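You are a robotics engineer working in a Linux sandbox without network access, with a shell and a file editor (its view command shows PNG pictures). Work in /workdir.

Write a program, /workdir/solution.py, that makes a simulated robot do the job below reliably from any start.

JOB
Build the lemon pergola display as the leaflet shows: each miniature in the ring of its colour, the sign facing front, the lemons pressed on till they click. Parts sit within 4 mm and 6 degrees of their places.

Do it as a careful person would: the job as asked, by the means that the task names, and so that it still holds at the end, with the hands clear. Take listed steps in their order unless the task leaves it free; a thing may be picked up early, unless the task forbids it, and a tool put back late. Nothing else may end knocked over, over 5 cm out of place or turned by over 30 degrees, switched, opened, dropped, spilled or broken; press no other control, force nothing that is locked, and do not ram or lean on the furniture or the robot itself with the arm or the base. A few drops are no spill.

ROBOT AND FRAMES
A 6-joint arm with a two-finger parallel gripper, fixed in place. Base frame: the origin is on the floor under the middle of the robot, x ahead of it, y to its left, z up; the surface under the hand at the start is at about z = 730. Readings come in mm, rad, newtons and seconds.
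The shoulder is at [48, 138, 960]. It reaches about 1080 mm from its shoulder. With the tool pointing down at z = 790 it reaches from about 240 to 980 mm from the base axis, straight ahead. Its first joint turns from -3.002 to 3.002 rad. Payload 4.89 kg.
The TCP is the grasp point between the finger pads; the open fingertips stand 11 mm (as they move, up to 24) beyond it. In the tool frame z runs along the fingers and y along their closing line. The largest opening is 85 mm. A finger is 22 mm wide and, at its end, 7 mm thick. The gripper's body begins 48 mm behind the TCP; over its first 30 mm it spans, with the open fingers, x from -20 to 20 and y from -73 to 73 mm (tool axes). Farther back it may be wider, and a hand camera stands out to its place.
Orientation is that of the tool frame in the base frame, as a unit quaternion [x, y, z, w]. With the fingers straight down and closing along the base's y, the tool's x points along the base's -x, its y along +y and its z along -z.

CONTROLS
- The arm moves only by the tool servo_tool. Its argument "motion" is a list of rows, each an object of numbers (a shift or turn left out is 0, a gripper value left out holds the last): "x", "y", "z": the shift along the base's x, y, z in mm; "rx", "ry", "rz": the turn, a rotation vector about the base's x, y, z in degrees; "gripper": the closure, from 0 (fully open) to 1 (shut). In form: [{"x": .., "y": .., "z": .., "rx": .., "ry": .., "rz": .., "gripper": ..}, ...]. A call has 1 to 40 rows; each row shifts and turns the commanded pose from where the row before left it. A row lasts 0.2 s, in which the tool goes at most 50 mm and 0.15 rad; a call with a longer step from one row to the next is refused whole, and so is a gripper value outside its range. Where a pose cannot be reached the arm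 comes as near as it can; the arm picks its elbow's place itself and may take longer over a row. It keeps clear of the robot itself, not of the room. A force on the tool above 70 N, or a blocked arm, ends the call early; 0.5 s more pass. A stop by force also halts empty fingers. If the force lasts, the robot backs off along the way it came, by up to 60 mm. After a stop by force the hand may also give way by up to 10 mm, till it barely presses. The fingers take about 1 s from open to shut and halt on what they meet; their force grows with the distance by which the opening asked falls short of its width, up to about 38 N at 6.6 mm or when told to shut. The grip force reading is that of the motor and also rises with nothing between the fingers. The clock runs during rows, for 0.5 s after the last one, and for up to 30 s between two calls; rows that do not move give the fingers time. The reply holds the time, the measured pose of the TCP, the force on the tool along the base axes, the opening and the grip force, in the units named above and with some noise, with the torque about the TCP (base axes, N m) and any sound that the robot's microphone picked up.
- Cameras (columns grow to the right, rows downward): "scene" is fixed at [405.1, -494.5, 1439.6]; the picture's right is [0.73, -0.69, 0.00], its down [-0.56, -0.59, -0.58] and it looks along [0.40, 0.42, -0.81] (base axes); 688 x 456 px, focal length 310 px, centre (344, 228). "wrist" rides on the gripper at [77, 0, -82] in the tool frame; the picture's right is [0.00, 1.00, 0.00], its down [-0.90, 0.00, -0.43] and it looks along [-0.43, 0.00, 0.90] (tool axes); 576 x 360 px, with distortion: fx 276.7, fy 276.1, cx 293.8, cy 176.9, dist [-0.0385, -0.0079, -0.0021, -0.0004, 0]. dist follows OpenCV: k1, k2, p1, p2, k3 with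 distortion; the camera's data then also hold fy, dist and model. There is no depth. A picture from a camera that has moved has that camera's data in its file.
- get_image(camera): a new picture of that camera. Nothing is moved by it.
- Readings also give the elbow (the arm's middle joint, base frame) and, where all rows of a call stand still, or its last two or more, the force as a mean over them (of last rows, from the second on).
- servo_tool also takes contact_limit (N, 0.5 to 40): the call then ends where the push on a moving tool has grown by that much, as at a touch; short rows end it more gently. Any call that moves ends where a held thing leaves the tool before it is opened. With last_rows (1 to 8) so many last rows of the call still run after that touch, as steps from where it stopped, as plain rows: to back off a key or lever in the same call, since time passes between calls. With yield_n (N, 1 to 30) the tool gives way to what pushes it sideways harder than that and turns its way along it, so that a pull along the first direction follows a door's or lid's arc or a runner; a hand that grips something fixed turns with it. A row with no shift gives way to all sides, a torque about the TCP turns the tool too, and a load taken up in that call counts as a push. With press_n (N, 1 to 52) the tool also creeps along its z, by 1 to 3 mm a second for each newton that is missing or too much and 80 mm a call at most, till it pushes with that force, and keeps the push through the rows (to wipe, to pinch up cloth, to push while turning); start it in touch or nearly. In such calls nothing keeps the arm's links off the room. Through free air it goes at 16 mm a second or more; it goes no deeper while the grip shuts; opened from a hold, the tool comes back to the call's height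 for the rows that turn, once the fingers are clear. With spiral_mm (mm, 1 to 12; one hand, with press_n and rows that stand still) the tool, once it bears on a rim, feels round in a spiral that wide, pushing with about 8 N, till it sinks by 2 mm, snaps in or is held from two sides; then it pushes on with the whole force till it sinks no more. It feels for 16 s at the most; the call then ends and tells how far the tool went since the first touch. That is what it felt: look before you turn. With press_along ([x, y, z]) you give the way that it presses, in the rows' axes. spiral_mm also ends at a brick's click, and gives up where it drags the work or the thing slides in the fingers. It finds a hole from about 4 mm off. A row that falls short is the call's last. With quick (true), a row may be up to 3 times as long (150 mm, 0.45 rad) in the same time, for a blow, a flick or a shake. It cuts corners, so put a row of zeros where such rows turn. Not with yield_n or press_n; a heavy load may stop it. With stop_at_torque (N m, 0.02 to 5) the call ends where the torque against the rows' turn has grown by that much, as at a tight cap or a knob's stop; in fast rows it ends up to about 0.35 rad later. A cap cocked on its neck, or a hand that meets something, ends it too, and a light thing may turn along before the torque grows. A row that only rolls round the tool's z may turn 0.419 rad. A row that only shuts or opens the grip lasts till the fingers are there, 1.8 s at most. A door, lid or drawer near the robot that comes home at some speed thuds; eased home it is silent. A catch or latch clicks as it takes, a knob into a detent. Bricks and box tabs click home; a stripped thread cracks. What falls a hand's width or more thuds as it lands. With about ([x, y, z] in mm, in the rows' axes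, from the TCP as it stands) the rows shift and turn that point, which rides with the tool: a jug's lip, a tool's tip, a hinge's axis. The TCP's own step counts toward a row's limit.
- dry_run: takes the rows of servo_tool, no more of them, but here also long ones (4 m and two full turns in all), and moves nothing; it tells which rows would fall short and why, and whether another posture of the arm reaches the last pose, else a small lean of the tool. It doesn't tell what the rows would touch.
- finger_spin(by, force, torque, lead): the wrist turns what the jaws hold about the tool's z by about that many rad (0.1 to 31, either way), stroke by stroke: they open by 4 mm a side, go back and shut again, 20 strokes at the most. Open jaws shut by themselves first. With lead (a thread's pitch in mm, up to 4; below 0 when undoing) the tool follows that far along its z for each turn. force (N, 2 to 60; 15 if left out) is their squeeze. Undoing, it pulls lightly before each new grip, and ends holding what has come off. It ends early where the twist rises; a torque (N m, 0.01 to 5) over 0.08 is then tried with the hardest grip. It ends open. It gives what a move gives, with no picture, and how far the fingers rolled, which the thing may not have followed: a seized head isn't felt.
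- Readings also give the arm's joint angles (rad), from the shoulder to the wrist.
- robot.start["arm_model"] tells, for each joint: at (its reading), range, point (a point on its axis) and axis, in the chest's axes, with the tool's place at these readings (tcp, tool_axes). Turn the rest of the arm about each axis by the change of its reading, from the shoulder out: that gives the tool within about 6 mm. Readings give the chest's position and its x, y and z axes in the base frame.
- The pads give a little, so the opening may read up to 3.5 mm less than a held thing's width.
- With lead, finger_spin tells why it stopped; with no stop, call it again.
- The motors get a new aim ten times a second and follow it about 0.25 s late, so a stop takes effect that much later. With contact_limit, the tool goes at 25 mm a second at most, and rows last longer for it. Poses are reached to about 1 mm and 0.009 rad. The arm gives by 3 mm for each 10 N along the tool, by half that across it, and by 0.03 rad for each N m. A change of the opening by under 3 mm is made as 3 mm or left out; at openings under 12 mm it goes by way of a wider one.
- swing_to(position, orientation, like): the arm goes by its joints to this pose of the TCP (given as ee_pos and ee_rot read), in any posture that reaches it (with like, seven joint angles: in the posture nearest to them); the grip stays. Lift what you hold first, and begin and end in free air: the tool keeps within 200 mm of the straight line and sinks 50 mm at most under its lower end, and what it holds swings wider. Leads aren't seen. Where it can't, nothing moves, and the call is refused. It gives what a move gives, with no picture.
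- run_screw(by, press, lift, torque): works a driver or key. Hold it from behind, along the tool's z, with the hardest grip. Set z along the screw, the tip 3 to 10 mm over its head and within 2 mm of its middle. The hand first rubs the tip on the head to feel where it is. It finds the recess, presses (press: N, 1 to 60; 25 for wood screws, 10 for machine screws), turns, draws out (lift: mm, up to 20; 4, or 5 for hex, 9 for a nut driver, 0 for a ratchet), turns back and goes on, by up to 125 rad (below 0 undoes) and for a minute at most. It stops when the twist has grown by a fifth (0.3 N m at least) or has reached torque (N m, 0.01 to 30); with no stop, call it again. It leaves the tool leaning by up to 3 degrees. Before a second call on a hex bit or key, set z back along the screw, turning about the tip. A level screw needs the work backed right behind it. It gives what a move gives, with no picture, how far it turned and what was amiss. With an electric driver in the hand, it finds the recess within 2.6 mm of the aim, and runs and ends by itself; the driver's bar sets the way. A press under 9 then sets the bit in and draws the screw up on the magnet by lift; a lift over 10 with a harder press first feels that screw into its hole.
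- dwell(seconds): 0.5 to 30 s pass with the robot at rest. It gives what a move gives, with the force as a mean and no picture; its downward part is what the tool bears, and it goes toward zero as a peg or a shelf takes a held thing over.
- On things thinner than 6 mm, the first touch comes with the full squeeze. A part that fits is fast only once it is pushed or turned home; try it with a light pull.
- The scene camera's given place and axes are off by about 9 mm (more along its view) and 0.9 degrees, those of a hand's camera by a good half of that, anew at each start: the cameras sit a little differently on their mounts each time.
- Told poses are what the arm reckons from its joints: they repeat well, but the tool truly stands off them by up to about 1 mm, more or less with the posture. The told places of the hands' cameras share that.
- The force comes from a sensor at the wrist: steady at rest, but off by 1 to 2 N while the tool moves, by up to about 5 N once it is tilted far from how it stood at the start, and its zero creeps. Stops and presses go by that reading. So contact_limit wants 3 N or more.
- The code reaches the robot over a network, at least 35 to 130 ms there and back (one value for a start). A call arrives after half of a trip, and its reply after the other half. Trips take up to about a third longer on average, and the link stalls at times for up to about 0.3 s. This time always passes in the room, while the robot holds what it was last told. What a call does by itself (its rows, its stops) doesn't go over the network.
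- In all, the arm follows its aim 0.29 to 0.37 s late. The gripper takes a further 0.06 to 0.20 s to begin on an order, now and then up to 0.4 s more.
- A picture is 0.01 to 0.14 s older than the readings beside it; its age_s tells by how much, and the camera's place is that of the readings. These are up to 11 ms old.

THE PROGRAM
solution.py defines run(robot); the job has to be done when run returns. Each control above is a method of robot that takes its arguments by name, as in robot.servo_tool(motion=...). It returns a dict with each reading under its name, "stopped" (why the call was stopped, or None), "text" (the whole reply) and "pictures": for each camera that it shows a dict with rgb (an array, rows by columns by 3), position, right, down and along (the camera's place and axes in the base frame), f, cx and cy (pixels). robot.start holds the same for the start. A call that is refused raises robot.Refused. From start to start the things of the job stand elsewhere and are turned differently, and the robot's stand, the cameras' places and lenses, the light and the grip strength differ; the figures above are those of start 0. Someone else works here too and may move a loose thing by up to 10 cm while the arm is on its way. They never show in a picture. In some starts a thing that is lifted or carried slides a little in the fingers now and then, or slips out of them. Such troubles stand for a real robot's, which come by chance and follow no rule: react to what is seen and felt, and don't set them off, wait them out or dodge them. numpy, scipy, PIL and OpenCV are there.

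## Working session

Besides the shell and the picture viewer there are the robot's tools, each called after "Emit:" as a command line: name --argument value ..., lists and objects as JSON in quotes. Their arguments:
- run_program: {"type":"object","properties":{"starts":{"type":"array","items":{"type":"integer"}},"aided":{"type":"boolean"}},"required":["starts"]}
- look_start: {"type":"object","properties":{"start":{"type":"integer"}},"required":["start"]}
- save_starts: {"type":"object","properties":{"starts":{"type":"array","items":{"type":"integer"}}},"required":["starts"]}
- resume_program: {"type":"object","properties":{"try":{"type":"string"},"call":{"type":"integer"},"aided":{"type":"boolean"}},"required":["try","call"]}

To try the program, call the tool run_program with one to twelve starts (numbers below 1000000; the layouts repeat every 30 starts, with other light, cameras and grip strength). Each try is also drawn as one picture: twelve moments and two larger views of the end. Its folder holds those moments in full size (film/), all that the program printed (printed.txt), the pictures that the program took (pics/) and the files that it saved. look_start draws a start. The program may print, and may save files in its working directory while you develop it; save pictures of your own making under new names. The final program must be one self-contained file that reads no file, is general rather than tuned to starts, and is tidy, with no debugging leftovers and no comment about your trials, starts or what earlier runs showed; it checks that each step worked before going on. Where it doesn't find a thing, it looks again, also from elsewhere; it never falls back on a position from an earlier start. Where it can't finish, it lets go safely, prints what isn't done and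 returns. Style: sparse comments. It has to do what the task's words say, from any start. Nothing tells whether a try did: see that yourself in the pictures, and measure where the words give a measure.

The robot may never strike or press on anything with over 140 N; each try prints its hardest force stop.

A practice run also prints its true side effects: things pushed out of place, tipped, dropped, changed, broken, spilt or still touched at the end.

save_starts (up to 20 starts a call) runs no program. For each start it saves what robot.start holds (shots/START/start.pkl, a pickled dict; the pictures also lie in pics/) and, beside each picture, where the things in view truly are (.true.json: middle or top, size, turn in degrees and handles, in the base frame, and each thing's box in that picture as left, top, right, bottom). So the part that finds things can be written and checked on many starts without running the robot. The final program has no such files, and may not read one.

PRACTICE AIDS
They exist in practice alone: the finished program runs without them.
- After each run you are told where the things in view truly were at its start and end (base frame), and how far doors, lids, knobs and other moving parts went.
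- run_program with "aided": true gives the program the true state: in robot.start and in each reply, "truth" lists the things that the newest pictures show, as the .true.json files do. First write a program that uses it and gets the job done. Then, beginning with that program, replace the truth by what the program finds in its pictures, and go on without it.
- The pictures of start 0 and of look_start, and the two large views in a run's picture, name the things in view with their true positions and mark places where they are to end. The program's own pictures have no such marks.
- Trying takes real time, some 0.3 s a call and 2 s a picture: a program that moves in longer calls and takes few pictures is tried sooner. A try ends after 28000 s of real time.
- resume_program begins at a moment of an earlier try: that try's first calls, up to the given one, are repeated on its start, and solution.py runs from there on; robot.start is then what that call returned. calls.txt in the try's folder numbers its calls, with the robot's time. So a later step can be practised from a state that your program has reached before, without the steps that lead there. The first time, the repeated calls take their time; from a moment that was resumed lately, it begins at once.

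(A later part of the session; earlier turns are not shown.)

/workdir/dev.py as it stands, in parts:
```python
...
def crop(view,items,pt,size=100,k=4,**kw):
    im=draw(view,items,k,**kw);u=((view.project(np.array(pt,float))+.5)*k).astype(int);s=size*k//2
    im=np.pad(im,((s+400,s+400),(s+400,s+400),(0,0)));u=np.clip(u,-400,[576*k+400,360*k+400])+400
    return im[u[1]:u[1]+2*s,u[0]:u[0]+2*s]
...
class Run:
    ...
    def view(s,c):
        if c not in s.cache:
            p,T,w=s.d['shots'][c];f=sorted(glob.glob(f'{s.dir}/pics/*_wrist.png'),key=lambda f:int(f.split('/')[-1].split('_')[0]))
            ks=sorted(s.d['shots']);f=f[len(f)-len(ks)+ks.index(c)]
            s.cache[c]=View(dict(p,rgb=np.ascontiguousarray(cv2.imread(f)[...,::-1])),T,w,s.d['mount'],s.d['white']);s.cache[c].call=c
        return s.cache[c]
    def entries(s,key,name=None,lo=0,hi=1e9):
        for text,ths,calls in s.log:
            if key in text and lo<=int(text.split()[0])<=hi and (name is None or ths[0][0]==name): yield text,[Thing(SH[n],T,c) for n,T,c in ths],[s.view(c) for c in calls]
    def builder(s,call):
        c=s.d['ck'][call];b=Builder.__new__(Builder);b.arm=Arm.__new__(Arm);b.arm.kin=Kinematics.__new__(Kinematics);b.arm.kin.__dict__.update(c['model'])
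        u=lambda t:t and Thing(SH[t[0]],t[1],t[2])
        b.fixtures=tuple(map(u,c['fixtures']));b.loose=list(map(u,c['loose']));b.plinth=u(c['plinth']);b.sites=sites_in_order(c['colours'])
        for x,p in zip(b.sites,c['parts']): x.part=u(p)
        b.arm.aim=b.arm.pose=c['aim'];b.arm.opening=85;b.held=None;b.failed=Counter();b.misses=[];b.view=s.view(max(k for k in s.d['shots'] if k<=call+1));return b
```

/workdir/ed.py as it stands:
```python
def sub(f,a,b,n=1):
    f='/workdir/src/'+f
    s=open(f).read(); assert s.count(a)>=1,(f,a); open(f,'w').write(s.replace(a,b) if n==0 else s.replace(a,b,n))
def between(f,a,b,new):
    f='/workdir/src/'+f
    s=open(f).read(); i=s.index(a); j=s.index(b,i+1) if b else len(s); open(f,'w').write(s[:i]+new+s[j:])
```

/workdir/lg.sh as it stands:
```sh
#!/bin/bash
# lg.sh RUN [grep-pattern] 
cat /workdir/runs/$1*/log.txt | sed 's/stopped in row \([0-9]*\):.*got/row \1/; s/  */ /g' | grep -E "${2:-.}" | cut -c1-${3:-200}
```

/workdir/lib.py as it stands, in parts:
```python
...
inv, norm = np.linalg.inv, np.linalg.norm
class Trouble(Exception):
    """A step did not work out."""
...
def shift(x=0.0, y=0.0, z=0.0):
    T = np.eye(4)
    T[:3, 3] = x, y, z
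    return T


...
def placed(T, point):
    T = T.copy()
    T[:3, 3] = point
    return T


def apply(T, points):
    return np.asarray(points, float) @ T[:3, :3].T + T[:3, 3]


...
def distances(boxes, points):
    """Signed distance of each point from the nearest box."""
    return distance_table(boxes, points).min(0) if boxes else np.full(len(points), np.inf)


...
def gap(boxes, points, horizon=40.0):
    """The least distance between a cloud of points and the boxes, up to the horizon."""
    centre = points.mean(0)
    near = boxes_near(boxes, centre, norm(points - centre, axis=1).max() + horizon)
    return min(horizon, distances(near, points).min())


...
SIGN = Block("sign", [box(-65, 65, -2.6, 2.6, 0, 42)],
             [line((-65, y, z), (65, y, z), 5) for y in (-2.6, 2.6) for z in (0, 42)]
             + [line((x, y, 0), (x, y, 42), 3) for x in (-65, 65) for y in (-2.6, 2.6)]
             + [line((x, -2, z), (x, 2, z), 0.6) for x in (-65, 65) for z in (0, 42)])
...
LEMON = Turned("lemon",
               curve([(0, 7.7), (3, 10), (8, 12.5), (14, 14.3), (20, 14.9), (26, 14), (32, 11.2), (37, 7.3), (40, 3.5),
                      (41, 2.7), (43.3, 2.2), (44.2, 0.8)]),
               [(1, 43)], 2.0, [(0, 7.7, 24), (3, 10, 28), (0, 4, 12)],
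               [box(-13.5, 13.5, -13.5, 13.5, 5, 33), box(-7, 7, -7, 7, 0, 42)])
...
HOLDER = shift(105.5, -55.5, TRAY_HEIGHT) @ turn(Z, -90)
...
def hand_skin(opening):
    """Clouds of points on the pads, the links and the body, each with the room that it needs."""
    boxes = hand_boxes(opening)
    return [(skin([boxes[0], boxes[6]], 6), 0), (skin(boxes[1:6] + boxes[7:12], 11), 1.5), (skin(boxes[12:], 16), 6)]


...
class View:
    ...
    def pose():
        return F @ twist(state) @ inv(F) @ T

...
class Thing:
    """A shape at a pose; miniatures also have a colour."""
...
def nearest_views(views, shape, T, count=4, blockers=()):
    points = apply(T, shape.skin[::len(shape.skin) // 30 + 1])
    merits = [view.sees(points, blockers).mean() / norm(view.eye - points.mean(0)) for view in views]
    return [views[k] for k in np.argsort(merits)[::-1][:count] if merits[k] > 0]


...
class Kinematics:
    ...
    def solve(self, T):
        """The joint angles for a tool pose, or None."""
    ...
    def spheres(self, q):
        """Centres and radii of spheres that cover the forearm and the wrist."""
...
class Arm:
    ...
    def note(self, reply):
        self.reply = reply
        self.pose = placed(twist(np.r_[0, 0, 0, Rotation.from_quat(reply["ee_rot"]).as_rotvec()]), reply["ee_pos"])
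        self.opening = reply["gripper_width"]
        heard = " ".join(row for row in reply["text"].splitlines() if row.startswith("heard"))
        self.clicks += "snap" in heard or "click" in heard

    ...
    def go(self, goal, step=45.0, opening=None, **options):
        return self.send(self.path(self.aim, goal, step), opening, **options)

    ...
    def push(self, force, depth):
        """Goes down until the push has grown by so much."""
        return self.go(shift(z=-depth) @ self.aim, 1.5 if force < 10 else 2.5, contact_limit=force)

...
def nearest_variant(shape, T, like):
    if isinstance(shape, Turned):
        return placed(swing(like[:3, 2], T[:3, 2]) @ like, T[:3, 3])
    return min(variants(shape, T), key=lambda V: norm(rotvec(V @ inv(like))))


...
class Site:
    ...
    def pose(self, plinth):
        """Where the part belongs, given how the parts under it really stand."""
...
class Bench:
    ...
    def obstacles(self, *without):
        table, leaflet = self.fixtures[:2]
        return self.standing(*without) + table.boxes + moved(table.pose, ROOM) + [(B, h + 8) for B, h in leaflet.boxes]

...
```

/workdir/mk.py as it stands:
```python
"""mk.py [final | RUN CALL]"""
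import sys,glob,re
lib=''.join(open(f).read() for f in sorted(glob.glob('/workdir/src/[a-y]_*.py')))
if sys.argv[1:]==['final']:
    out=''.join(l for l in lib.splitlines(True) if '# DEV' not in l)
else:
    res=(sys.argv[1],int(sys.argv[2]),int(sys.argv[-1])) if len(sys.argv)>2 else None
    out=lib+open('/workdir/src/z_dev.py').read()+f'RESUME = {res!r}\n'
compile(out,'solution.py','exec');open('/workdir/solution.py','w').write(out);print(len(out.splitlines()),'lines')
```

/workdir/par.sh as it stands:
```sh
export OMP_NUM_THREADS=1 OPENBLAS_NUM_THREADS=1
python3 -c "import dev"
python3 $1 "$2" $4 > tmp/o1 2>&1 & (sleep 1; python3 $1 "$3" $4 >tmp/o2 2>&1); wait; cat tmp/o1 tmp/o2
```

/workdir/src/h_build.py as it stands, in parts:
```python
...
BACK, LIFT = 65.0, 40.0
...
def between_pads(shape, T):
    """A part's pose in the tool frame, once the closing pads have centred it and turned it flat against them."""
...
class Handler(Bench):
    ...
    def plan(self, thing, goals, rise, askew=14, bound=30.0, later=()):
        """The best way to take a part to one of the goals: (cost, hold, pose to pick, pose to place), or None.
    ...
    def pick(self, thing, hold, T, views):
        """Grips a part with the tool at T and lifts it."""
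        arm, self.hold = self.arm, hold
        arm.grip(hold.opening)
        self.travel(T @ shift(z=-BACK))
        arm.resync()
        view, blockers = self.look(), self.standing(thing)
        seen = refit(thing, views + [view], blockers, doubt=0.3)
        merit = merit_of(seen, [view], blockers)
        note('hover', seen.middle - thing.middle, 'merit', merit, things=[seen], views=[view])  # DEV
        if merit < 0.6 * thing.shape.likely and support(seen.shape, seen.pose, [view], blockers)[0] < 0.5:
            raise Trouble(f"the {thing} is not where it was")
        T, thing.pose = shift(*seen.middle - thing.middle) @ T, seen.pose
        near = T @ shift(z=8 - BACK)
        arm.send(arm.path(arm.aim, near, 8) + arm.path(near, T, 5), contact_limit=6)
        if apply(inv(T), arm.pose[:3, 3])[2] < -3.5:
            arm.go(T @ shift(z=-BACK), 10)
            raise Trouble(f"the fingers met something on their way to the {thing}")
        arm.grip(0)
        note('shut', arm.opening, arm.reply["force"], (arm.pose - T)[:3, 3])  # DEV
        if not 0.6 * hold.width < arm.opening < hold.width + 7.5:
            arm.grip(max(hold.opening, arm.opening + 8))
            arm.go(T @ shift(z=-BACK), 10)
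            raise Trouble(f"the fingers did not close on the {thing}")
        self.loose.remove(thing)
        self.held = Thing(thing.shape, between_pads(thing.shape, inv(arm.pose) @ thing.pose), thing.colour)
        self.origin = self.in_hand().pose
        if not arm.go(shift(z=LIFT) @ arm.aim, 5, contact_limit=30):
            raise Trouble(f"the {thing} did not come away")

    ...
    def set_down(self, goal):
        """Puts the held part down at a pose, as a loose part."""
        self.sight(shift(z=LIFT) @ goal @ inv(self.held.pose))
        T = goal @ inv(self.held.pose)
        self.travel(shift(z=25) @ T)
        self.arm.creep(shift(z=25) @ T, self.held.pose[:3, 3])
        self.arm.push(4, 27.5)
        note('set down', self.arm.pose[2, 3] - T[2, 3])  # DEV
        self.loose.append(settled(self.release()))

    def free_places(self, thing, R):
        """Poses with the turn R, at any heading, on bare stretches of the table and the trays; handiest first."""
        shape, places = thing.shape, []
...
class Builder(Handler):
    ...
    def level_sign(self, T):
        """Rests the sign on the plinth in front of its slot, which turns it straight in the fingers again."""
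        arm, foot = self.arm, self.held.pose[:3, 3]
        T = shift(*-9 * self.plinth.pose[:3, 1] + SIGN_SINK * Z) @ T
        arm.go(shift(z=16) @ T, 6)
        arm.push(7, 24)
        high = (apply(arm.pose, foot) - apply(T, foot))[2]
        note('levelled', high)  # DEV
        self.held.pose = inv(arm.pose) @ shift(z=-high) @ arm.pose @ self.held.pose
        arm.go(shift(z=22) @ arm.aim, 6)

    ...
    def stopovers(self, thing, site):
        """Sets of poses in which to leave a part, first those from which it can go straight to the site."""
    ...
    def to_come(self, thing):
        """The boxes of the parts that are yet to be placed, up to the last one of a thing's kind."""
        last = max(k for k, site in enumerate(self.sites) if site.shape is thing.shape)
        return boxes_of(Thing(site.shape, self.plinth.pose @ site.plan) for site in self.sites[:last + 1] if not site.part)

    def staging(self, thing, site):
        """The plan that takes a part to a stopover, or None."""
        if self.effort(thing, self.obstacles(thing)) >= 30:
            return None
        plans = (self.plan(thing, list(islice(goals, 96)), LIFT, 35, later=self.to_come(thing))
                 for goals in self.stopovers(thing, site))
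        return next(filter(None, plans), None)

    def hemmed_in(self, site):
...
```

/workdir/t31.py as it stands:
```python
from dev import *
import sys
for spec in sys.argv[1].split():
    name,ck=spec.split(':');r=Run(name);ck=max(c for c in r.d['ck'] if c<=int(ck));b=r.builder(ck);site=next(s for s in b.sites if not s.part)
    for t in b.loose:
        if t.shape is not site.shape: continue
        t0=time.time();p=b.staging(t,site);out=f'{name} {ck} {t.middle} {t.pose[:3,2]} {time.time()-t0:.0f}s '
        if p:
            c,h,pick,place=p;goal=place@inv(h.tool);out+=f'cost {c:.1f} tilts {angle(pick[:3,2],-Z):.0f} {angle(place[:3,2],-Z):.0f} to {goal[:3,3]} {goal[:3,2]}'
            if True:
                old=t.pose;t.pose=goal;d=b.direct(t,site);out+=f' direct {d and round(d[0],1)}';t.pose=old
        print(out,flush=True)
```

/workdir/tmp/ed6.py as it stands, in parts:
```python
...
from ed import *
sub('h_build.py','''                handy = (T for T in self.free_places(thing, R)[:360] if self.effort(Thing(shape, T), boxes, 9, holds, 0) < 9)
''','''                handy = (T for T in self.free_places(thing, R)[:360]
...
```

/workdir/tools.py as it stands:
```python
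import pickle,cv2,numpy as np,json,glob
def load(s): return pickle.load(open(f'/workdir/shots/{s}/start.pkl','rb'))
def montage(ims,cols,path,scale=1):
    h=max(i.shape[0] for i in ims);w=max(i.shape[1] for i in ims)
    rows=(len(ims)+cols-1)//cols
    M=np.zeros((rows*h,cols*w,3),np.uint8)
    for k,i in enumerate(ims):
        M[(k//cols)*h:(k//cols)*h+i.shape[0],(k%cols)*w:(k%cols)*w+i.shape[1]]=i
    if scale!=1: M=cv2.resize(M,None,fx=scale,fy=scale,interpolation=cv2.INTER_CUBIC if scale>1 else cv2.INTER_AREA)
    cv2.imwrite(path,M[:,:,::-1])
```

```bash
cd /workdir && grep -E '^ *(61[4-9]|62[0-3])\b' runs/028_start21/calls.txt | cut -c1-260; cat > t40.py <<'E'
from dev import *
r=Run('028_start21');b=r.builder(597) if 597 in r.d['ck'] else r.builder(max(c for c in r.d['ck'] if c<605))
for c in sorted(r.d['shots']):
    if 610<c<622:
        T=r.d['shots'][c][1];print(c,T[:3,3],T[:3,:3].T)
T=r.d['shots'][615][1]
T=placed(T,[501.7,518.4,756.4+21.9])
for k,(p,m) in enumerate(hand_skin(31)):
    P=apply(T,p);i=P[:,2].argmin();print(k,P[i],p[i], gap(b.obstacles(),P))
q=b.arm.kin.solve(T);c,rad=b.arm.kin.spheres(q);print(q,(distances(b.obstacles(),c)-rad))
print(b.fixtures[0].pose[:3,3],[ (f.shape.name,f.pose[:3,3]) for f in b.fixtures])
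E
python3 t40.py; ./lg.sh 028_start21 . 190 | awk '$1>=615 && $1<=622'
```

```text
614 1117.5 s servo_tool
615 1117.7 s get_image
616 1118.7 s servo_tool
617 1119.6 s servo_tool
618 1120.6 s servo_tool
619 1121.5 s servo_tool
620 1122.4 s servo_tool
621 1124.0 s servo_tool
622 1125.1 s servo_tool
623 1127.2 s servo_tool
613 [494.6 521.9 804.3] [[-0.   -0.37 -0.93]
 [-0.69  0.67 -0.27]
 [ 0.72  0.64 -0.26]]
615 [504.3 513.5 796.2] [[-0.   -0.37 -0.93]
 [-0.69  0.67 -0.26]
 [ 0.72  0.64 -0.26]]
0 [503.35 544.87 756.06] [11.   22.5  23.89] 26.594315483713345
1 [466.62 518.14 757.54] [ 19.5   29.55 -20.19] 28.080822207513137
2 [412.55 422.76 699.79] [ 108.31   18.   -105.84] -12.411605647375666
[ 0.63  1.15  1.95  4.41  1.48 -0.3 ] [253.25 224.43 201.09 181.7  168.74 124.57  79.99  40.1   14.33  -0.01  22.45  45.18  68.03  90.94  98.38  94.08 100.47 116.4  137.19 112.37  88.31  65.53]
[448.43   6.72 729.46] [('table', array([448.43,   6.72, 729.46])), ('leaflet', array([907.95, -46.66, 729.46])), ('tray with the rack', array([647.17, 318.06, 729.35])), ('tray with the rails', array([ 656.91, -326.57,  729.34]))]
 615 1117.5 in hand 0 [0.0 -0.1 -0.0] [0.0 0.0 0.0] merit 0.06
 615 1117.5 in hand 0.05 [0.0 -0.0 1.8] [0.0 -3.1 0.0] merit 0.12
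 615 1117.5 in hand 0.17 [1.2 -0.1 2.5] [0.0 -3.5 0.0] merit 0.10
 616 1118.7 creep [-0.2 0.5 0.2] [1.2 -0.4 4.6]
 617 1119.6 creep [0.4 -0.0 0.1] [1.2 -0.4 4.6]
 618 1120.6 creep [0.4 0.1 0.2] [1.2 -0.4 4.6]
 619 1121.5 creep [0.4 -0.0 0.1] [1.2 -0.4 4.6]
 621 1124.0 set down 21.91
```

```bash
cd /workdir && for d in runs/0{1,2}*_start*; do [ -f $d/log.txt ] && grep -hE "stage|set down" $d/log.txt | sed 's/  */ /g' | awk -v d=$(basename $d) '/stage/{s=$0} /set down/{print d, substr(s,1,110), "=>", $NF; s=""}'; done | tail -60
```

```text
025_start11  677 1205.6 stage lemon 1.92 tilts 1.51 6.02 open 44 [-16.4 0.0 15.6] to [746.0 285.9 776.5] => -1.38
025_start11  703 1245.7 stage lemon 1.79 tilts 1.74 1.75 open 44 [-16.4 0.0 15.6] to [652.2 525.7 767.2] => -0.65
025_start11  725 1282.3 stage lemon 1.94 tilts 12.41 14.09 open 44 [-17.0 0.0 20.0] to [748.8 391.7 775.8] => -1.67
025_start11  751 1323.4 stage lemon 1.77 tilts 1.92 2.04 open 44 [-16.4 0.0 15.6] to [652.0 526.0 767.3] => -2.07
025_start11  774 1362.3 stage lemon 1.84 tilts 1.93 2.10 open 44 [-16.4 0.0 15.6] to [745.8 284.0 775.2] => -1.91
025_start11  800 1403.4 stage lemon 1.77 tilts 1.19 2.00 open 44 [-16.4 0.0 15.6] to [652.0 526.4 767.8] => -1.54
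025_start13  305 552.5 stage beam 7.30 tilts 29.86 60.00 open 30 [12.4 21.3 0.0] to [726.7 299.9 885.0] => 0.10
025_start13  543 982.6 stage lemon 2.91 tilts 14.71 2.24 open 44 [-16.4 0.0 15.6] to [745.6 439.0 774.7] => -1.26
025_start13  569 1029.7 stage lemon 1.85 tilts 2.46 2.92 open 44 [-16.4 0.0 15.6] to [745.3 369.4 774.8] => -1.60
025_start13  595 1068.8 stage lemon 1.81 tilts 2.30 2.85 open 44 [-16.4 0.0 15.6] to [745.3 404.5 774.9] => -1.95
025_start13  620 1106.6 stage lemon 1.81 tilts 2.47 2.84 open 44 [-16.4 0.0 15.6] to [745.3 404.3 774.8] => -1.29
025_start13  646 1145.3 stage lemon 1.81 tilts 2.82 2.82 open 44 [-16.4 0.0 15.6] to [745.4 403.9 774.3] => -0.77
025_start13  668 1179.8 stage lemon 1.82 tilts 2.77 2.79 open 44 [-16.4 0.0 15.6] to [745.3 369.1 774.4] => -0.89
025_start13  694 1219.7 stage lemon 1.81 tilts 2.13 2.24 open 44 [-16.4 0.0 15.6] to [745.6 403.8 774.7] => -1.37
025_start13  717 1256.4 stage lemon 1.83 tilts 2.69 3.24 open 44 [-16.4 0.0 15.6] to [745.3 368.9 774.8] => -1.41
025_start13  740 1292.9 stage lemon 1.83 tilts 2.81 3.42 open 44 [-16.4 0.0 15.6] to [745.3 368.8 774.8] => -1.82
025_start13  766 1331.0 stage lemon 1.82 tilts 2.71 3.69 open 44 [-16.4 0.0 15.6] to [745.5 368.4 775.0] => -1.67
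025_start13  792 1370.1 stage lemon 1.81 tilts 2.44 3.64 open 44 [-16.4 0.0 15.6] to [745.7 368.3 775.1] => -1.41
025_start13  818 1409.6 stage lemon 1.82 tilts 2.63 3.57 open 44 [-16.4 0.0 15.6] to [745.6 368.4 775.0] => -0.74
025_start14  135 251.8 stage lemon 20.80 tilts 29.38 18.52 open 46 [-18.1 -3.4 18.7] to [656.6 218.1 771.7] => -0.96
025_start14  315 603.3 stage beam 8.57 tilts 29.92 60.00 open 30 [-12.6 0.0 -21.3] to [708.0 132.7 859.6] => -0.58
025_start14  551 1036.5 stage lemon 2.20 tilts 1.81 2.26 open 44 [-16.4 0.0 15.6] to [695.1 323.3 774.7] => -1.06
025_start14  577 1083.0 stage lemon 1.56 tilts 10.36 10.36 open 44 [-16.4 0.0 24.4] to [698.5 324.5 770.5] => 1.82
025_start14  601 1124.9 stage lemon 1.84 tilts 2.71 7.75 open 44 [-16.4 0.0 15.6] to [694.2 290.6 775.6] => -1.53
025_start14  625 1169.9 stage lemon 1.84 tilts 2.85 2.85 open 44 [-16.4 0.0 15.6] to [694.7 288.5 774.0] => -1.71
025_start14  649 1211.9 stage lemon 1.53 tilts 10.95 10.95 open 44 [-16.4 0.0 24.4] to [698.6 289.5 770.3] => -1.70
025_start14  675 1257.2 stage lemon 1.59 tilts 2.86 2.86 open 44 [-17.0 0.0 20.0] to [694.6 288.6 770.2] => -0.98
025_start14  698 1297.8 stage lemon 1.60 tilts 3.20 3.21 open 44 [-17.0 0.0 20.0] to [694.5 288.6 770.3] => -0.46
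025_start14  724 1342.1 stage lemon 1.53 tilts 10.84 10.84 open 44 [-16.4 0.0 24.4] to [698.6 289.5 770.3] => -1.30
025_start14  747 1384.5 stage lemon 1.60 tilts 3.50 3.50 open 44 [-17.0 0.0 20.0] to [694.5 288.5 770.4] => -1.25
025_start14  770 1425.0 stage lemon 1.60 tilts 3.45 3.45 open 44 [-17.0 0.0 20.0] to [694.5 288.5 770.4] => -1.15
025_start14  796 1469.6 stage lemon 1.52 tilts 10.61 10.61 open 44 [-16.4 0.0 24.4] to [698.5 324.6 770.5] => -0.86
025_start14  822 1513.2 stage lemon 1.53 tilts 10.90 10.90 open 44 [-16.4 0.0 24.4] to [698.6 289.6 770.3] => -0.99
027_start11  33 70.2 stage lemon 27.01 tilts 33.46 75.52 open 39 [-18.8 1.3 27.0] to [602.3 519.2 757.1] => 0.73
027_start11  160 302.6 stage post 7.25 tilts 30.18 60.00 open 28 [-17.1 0.0 129.6] to [864.6 1.0 754.0] => -0.18
027_start11  180 346.2 stage lemon 17.11 tilts 3.59 6.00 open 53 [-17.8 0.0 22.1] to [758.3 529.2 764.8] => -1.08
027_start13  316 592.9 stage beam 7.30 tilts 29.85 60.00 open 30 [12.4 21.3 0.0] to [726.5 299.9 884.7] => 0.78
027_start13  557 1027.5 stage lemon 3.84 tilts 14.73 21.00 open 44 [-16.4 0.0 15.6] to [646.8 573.1 762.3] => -1.05
027_start13  581 1086.8 stage lemon 1.86 tilts 13.30 6.00 open 44 [-17.0 0.0 20.0] to [709.7 438.0 771.2] => -0.94
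027_start13  607 1144.6 stage lemon 1.81 tilts 12.80 6.00 open 44 [-17.0 0.0 20.0] to [744.6 402.9 771.2] => -1.15
027_start13  629 1195.8 stage lemon 1.78 tilts 12.38 6.00 open 44 [-17.0 0.0 20.0] to [685.5 575.3 763.3] => -1.34
027_start13  655 1254.8 stage lemon 2.39 tilts 2.09 21.00 open 44 [-16.4 0.0 15.6] to [739.8 439.9 770.1] => -0.70
027_start13  681 1312.2 stage lemon 1.79 tilts 12.66 6.00 open 44 [-17.0 0.0 20.0] to [685.5 575.3 763.3] => -1.42
027_start14  137 264.0 stage lemon 20.83 tilts 30.02 19.69 open 46 [-18.1 -3.4 18.7] to [656.1 219.0 771.9] => -1.57
027_start14  334 640.3 stage beam 8.71 tilts 29.90 60.00 open 30 [-12.6 0.0 -21.3] to [708.0 132.7 859.4] => 0.95
027_start14  575 1077.8 stage lemon 2.71 tilts 2.73 21.00 open 44 [-16.4 0.0 15.6] to [689.2 149.3 769.9] => -1.40
027_start14  601 1133.7 stage lemon 7.24 tilts 43.28 60.00 open 44 [-14.7 0.0 28.5] to [555.9 419.5 757.9] => 0.15
027_start15  406 764.7 stage rafter 14.85 tilts 31.24 60.00 open 23 [-0.4 27.7 0.0] to [735.8 260.6 823.1] => 0.55
027_start16  => 0.20
027_start17  33 69.5 stage lemon 17.70 tilts 12.16 6.00 open 54 [-17.7 0.0 22.1] to [571.1 473.0 764.5] => -1.73
027_start17  => 1.54
027_start17  => 1.90
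028_start17  33 68.2 stage lemon 18.11 tilts 12.32 13.00 open 54 [-17.7 0.0 22.1] to [603.1 478.5 766.5] => -1.28
028_start17  => 13.43
028_start18  612 1068.2 stage lemon 2.11 tilts 2.37 2.00 open 44 [-16.4 0.0 15.6] to [611.3 318.1 775.1] => -0.53
028_start20  33 68.6 stage lemon 16.68 tilts 17.16 13.00 open 53 [-17.8 0.0 22.1] to [701.4 430.3 766.0] => -1.11
028_start20  513 938.2 stage lemon 2.16 tilts 2.09 2.00 open 44 [-16.4 0.0 15.6] to [668.6 -200.6 766.1] => -1.71
028_start21  309 582.6 stage beam 10.83 tilts 30.74 60.00 open 30 [12.4 24.8 0.0] to [577.3 413.0 884.5] => 0.90
028_start21  605 1091.0 stage lemon 26.09 tilts 14.19 75.52 open 39 [-18.8 1.3 27.0] to [501.7 518.4 756.4] => 21.91
028_start21  663 1190.4 stage lemon 24.04 tilts 24.46 61.12 open 39 [-16.8 2.5 31.5] to [566.6 516.0 761.0] => 0.65
```

```bash
cd /workdir && cat > p1.py <<'E'
from ed import *
sub('h_build.py',"        arm.push(7, 24)\n","        arm.push(12, 24)\n")
sub('h_build.py',"""        self.held = Thing(thing.shape, between_pads(thing.shape, inv(arm.pose) @ thing.pose), thing.colour)
""","""        seat = between_pads(thing.shape, inv(arm.pose) @ thing.pose)
        self.held = Thing(thing.shape, nearest_variant(thing.shape, seat, inv(hold.tool)), thing.colour)
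""")
sub('h_build.py',"""        note('set down', self.arm.pose[2, 3] - T[2, 3])  # DEV
""","""        note('set down', self.arm.pose[2, 3] - T[2, 3])  # DEV
        if self.arm.pose[2, 3] > T[2, 3] + 6:
            self.arm.go(shift(z=LIFT) @ T, 10)
            raise Trouble(f"the {self.held} met something on its way down")
""")
sub('h_build.py',"""        plans = (self.plan(thing, list(islice(goals, 96)), LIFT, 35, later=self.to_come(thing))
                 for goals in self.stopovers(thing, site))
        return next(filter(None, plans), None)
""","""        plans = []
        for goals in self.stopovers(thing, site):
            plans += filter(None, [self.plan(thing, list(islice(goals, 96)), LIFT, 35, later=self.to_come(thing))])
            if plans and (plans[-1][0] < 16 or thing.shape is not LEMON):
                break
        return min(plans, key=lambda plan: plan[0], default=None)
""")
E
python3 p1.py && bash par.sh t31.py "028_start21:605 028_start21:663 028_start20:513" "028_start18:612 027_start14:575 027_start13:557"
```

```text
028_start21 597 [627.73 342.15 753.04] [-0.19 -0.98  0.11] 13s cost 2.1 tilts 6 13 to [628.46 272.32 761.67] [ 0.84  0.49 -0.22] direct 7.4
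028_start21 655 [560.44 472.67 744.38] [-0.42 -0.89  0.15] 12s cost 2.2 tilts 9 13 to [625.75 247.83 761.63] [ 0.97 -0.   -0.22] direct 7.4
028_start20 505 [640.38 312.56 744.05] [ 0.45 -0.87 -0.22] 13s cost 2.2 tilts 2 2 to [ 668.61 -181.66  753.59] [ 0.   -0.97 -0.22] direct 7.2
028_start20 505 [703.68 426.91 747.54] [-0.49  0.84 -0.23] 14s cost 2.2 tilts 2 2 to [751.45 200.14 761.53] [ 0.49  0.84 -0.22] direct 7.6
028_start18 604 [490.88 345.43 743.58] [ 0.74  0.64 -0.22] 12s cost 2.5 tilts 15 2 to [594.96 308.62 762.57] [ 0.84  0.49 -0.22] direct 7.5
027_start14 567 [608.62  59.59 743.49] [ 0.94 -0.26 -0.2 ] 13s cost 4.3 tilts 15 2 to [547.14 391.89 753.72] [ 0.97  0.   -0.22] direct 7.1
027_start13 549 [600.88 209.16 743.81] [ 0.79 -0.58 -0.21] 13s cost 2.5 tilts 15 2 to [726.37 334.89 761.83] [ 0.97 -0.   -0.22] direct 8.6
```

```bash
cd /workdir && ./lg.sh 028_start17 . 170 | awk '$1>=300' | grep -v creep | head -40; ls runs/028_start17 runs/030_start17; cat > t41.py <<'E'
from dev import *
r=Run('028_start17');b=r.builder(316)
tiles=[]
T=b.fixtures[3].pose@HOLDER
vs=[r.view(c) for c in sorted(r.d['shots']) if 290<c<=316]
for v in nearest_views(vs,SIGN,T,3): tiles.append(crop(v,[],T[:3,3],200,2))
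r=Run('028_start16');ck=[c for c in r.d['ck']];
for text,ths,vs in list(r.entries('measure','sign'))[:1]:
    for v in vs: tiles.append(crop(v,[],ths[0].middle,200,2))
for text,ths,vs in list(r.entries('inspect','sign'))[:1]:
    for v in vs[:1]: tiles.append(crop(v,[],ths[0].middle,200,2))
cv2.imwrite('tmp/a.png',np.vstack([np.hstack(tiles[:3]),np.hstack(tiles[3:6])])[...,::-1])
E
python3 t41.py && echo ok
```

```text
 316 503.9 surveyed 15 15 [0.0 -0.1 0.3]
 316 503.9 --- checkpoint 5 cpu 102.41
 320 533.0 inspect sign [504.2 161.1 753.8] [3.7 58.6 -3.6] tilt 13.41 merit 0.31
 320 533.0 TROUBLE the sign is not where it was
 344 561.0 surveyed 15 15 [0.1 0.2 0.1]
 344 561.0 --- checkpoint 5 cpu 128.52
 348 592.4 inspect sign [649.2 -468.4 755.3] [-0.6 4.0 3.6] tilt 0.57 merit 0.38
 348 592.4 plan 4.99 tilts 0.57 0.00 open 19 [-25.0 0.0 56.8]
 351 603.6 hover [0.0 0.0 0.0] merit 0.02
 351 603.6 TROUBLE the sign is not where it was
 375 631.2 surveyed 15 15 [0.1 -0.2 -0.2]
 375 631.2 --- checkpoint 5 cpu 157.34
 379 663.3 inspect sign [499.7 117.3 757.5] [-1.3 53.9 8.3] tilt 8.86 merit 0.30
 379 663.3 TROUBLE the sign is not where it was
 403 689.7 surveyed 15 15 [0.0 0.1 0.1]
 403 689.7 --- checkpoint 5 cpu 183.30
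 407 720.9 inspect sign [644.9 -462.7 759.7] [-4.5 1.9 2.4] tilt 4.63 merit 0.36
 407 720.9 plan 5.24 tilts 4.63 0.00 open 19 [-45.0 -0.0 56.8]
 410 727.2 hover [0.7 0.0 -0.0] merit 0.03
 410 727.2 TROUBLE the sign is not where it was
 434 753.0 surveyed 15 15 [-0.1 -0.1 -0.1]
 434 753.0 --- checkpoint 5 cpu 211.05
 438 785.1 inspect sign [641.9 -454.1 745.1] [-8.6 -4.5 -10.2] tilt 0.77 merit 0.29
 438 785.1 TROUBLE the sign is not where it was
 462 812.5 surveyed 15 15 [-0.2 -0.0 -0.1]
 462 812.5 --- checkpoint 5 cpu 238.40
 466 844.2 inspect sign [503.6 120.4 753.5] [2.2 56.7 2.3] tilt 12.66 merit 0.30
 466 844.2 TROUBLE the sign is not where it was
 490 871.3 surveyed 15 15 [0.2 0.0 0.0]
 490 871.3 --- checkpoint 5 cpu 264.61
 494 902.2 inspect sign [650.1 -462.0 757.0] [1.1 4.5 1.2] tilt 3.29 merit 0.38
 494 902.2 plan 5.56 tilts 3.29 0.00 open 19 [-45.0 0.0 56.8]
 497 914.0 hover [0.0 -0.1 0.1] merit 0.07
 497 914.0 TROUBLE the sign is not where it was
runs/028_start17:
calls.txt
dump.pkl
film
film.png
log.txt
pics
printed.txt
solution.py

runs/030_start17:
calls.txt
dump.pkl
film
film.png
log.txt
pics
printed.txt
solution.py
ok
```

View /workdir/tmp/a.png

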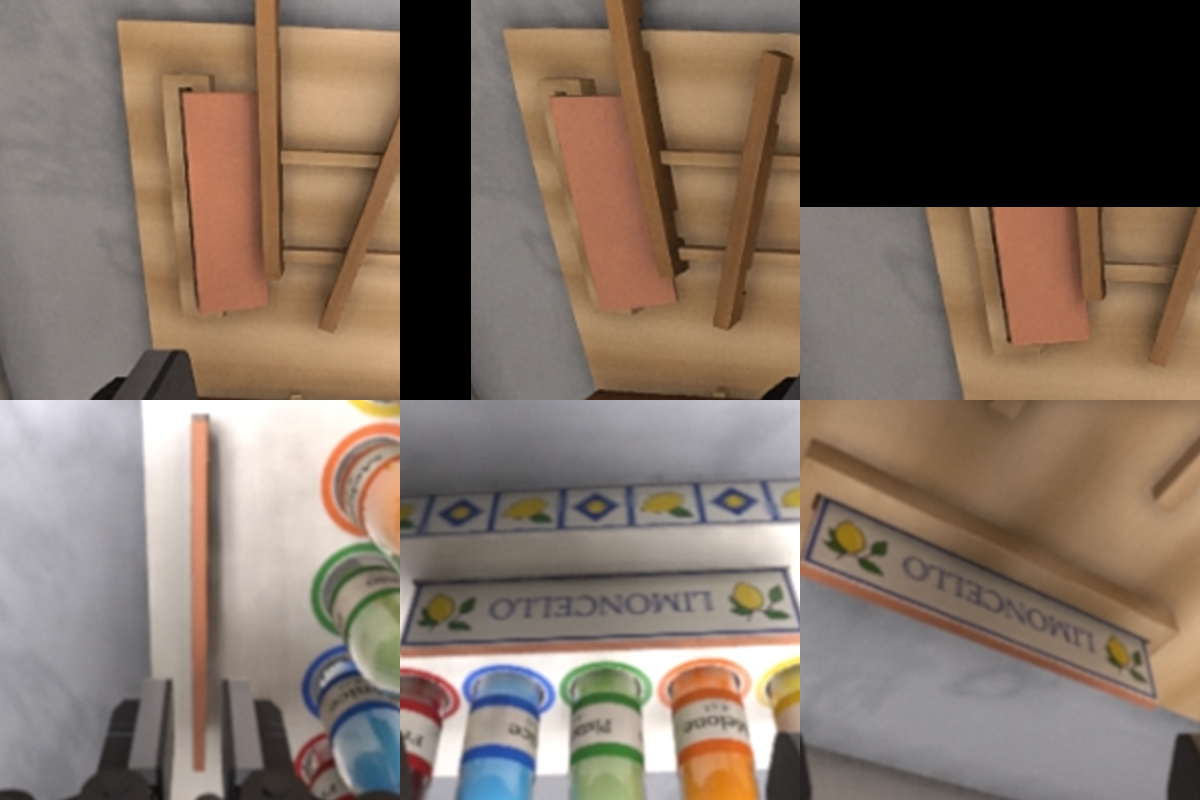

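```bash
cd /workdir && ./lg.sh 030_start17 . 170 | grep -v creep | tail -12; ls runs/030_start17/film | head -20; tail -3 runs/030_start17/calls.txt; python3 - <<'E'
import cv2,glob,numpy as np
fs=sorted(glob.glob('/workdir/runs/030_start17/pics/*_wrist.png'),key=lambda f:int(f.split('/')[-1].split('_')[0]))[-4:]
ims=[cv2.imread(f) for f in fs]
cv2.imwrite('/workdir/tmp/a.png',np.vstack([np.hstack(ims[:2]),np.hstack(ims[2:])]))
E
```

```text
 331 591.6 track [-0.1 -0.2 0.4] -0.03 [0.91 64]
 334 602.0 led in -1.00 None [0.0 -0.3 0.3] [0.2 0.0 0.0]
 335 604.0 lowered high -0.92 [0.1 -0.9] [0.2 -1.0 1.0] [0.2 0.1 0.1]
 340 611.1 track [-0.1 -0.2 0.0] 0.11 [0.88 257]
 340 611.1 measure sign [-1.4 0.2 -1.2] 0.36 merit 0.83
 340 611.1 EXP [3 0]
 344 617.0 inspect sign [695.1 -47.2 768.5] [0.2 0.4 0.5] tilt 2.57 merit 0.87
 344 617.0 plan 4.71 tilts 2.57 0.00 open 19 [-25.0 -0.0 56.8]
 347 624.2 hover [-0.2 -0.1 -0.2] merit 0.67
 349 629.2 shut 4.80 [-0.2 -0.3 0.9] [0.2 0.4 1.0]
 350 631.3 STOP stopped in row 8: the held thing left the tool; the commanded pose is now the measured one [0.4 -0.9 0.3] [0.5 -0.1 0.0] [stopped in row 8: the held thing
 350 631.3 TROUBLE the sign did not come away
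00_329s.png
01_347s.png
02_366s.png
03_406s.png
04_429s.png
05_452s.png
06_478s.png
07_510s.png
08_537s.png
09_602s.png
10_636s.png
11_636s.png
349 629.2 s servo_tool
350 631.3 s servo_tool
351 635.6 s servo_tool
```

View /workdir/tmp/a.png

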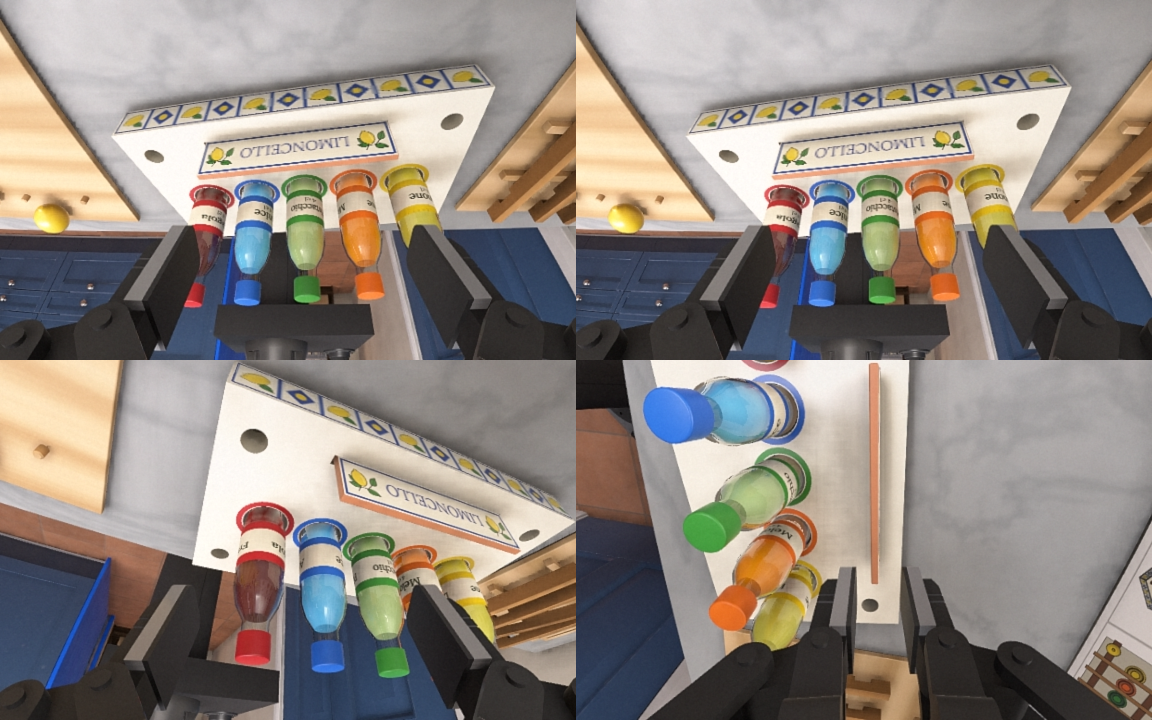

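```bash
cd /workdir && python3 mk.py
```

```text
2122 lines
```

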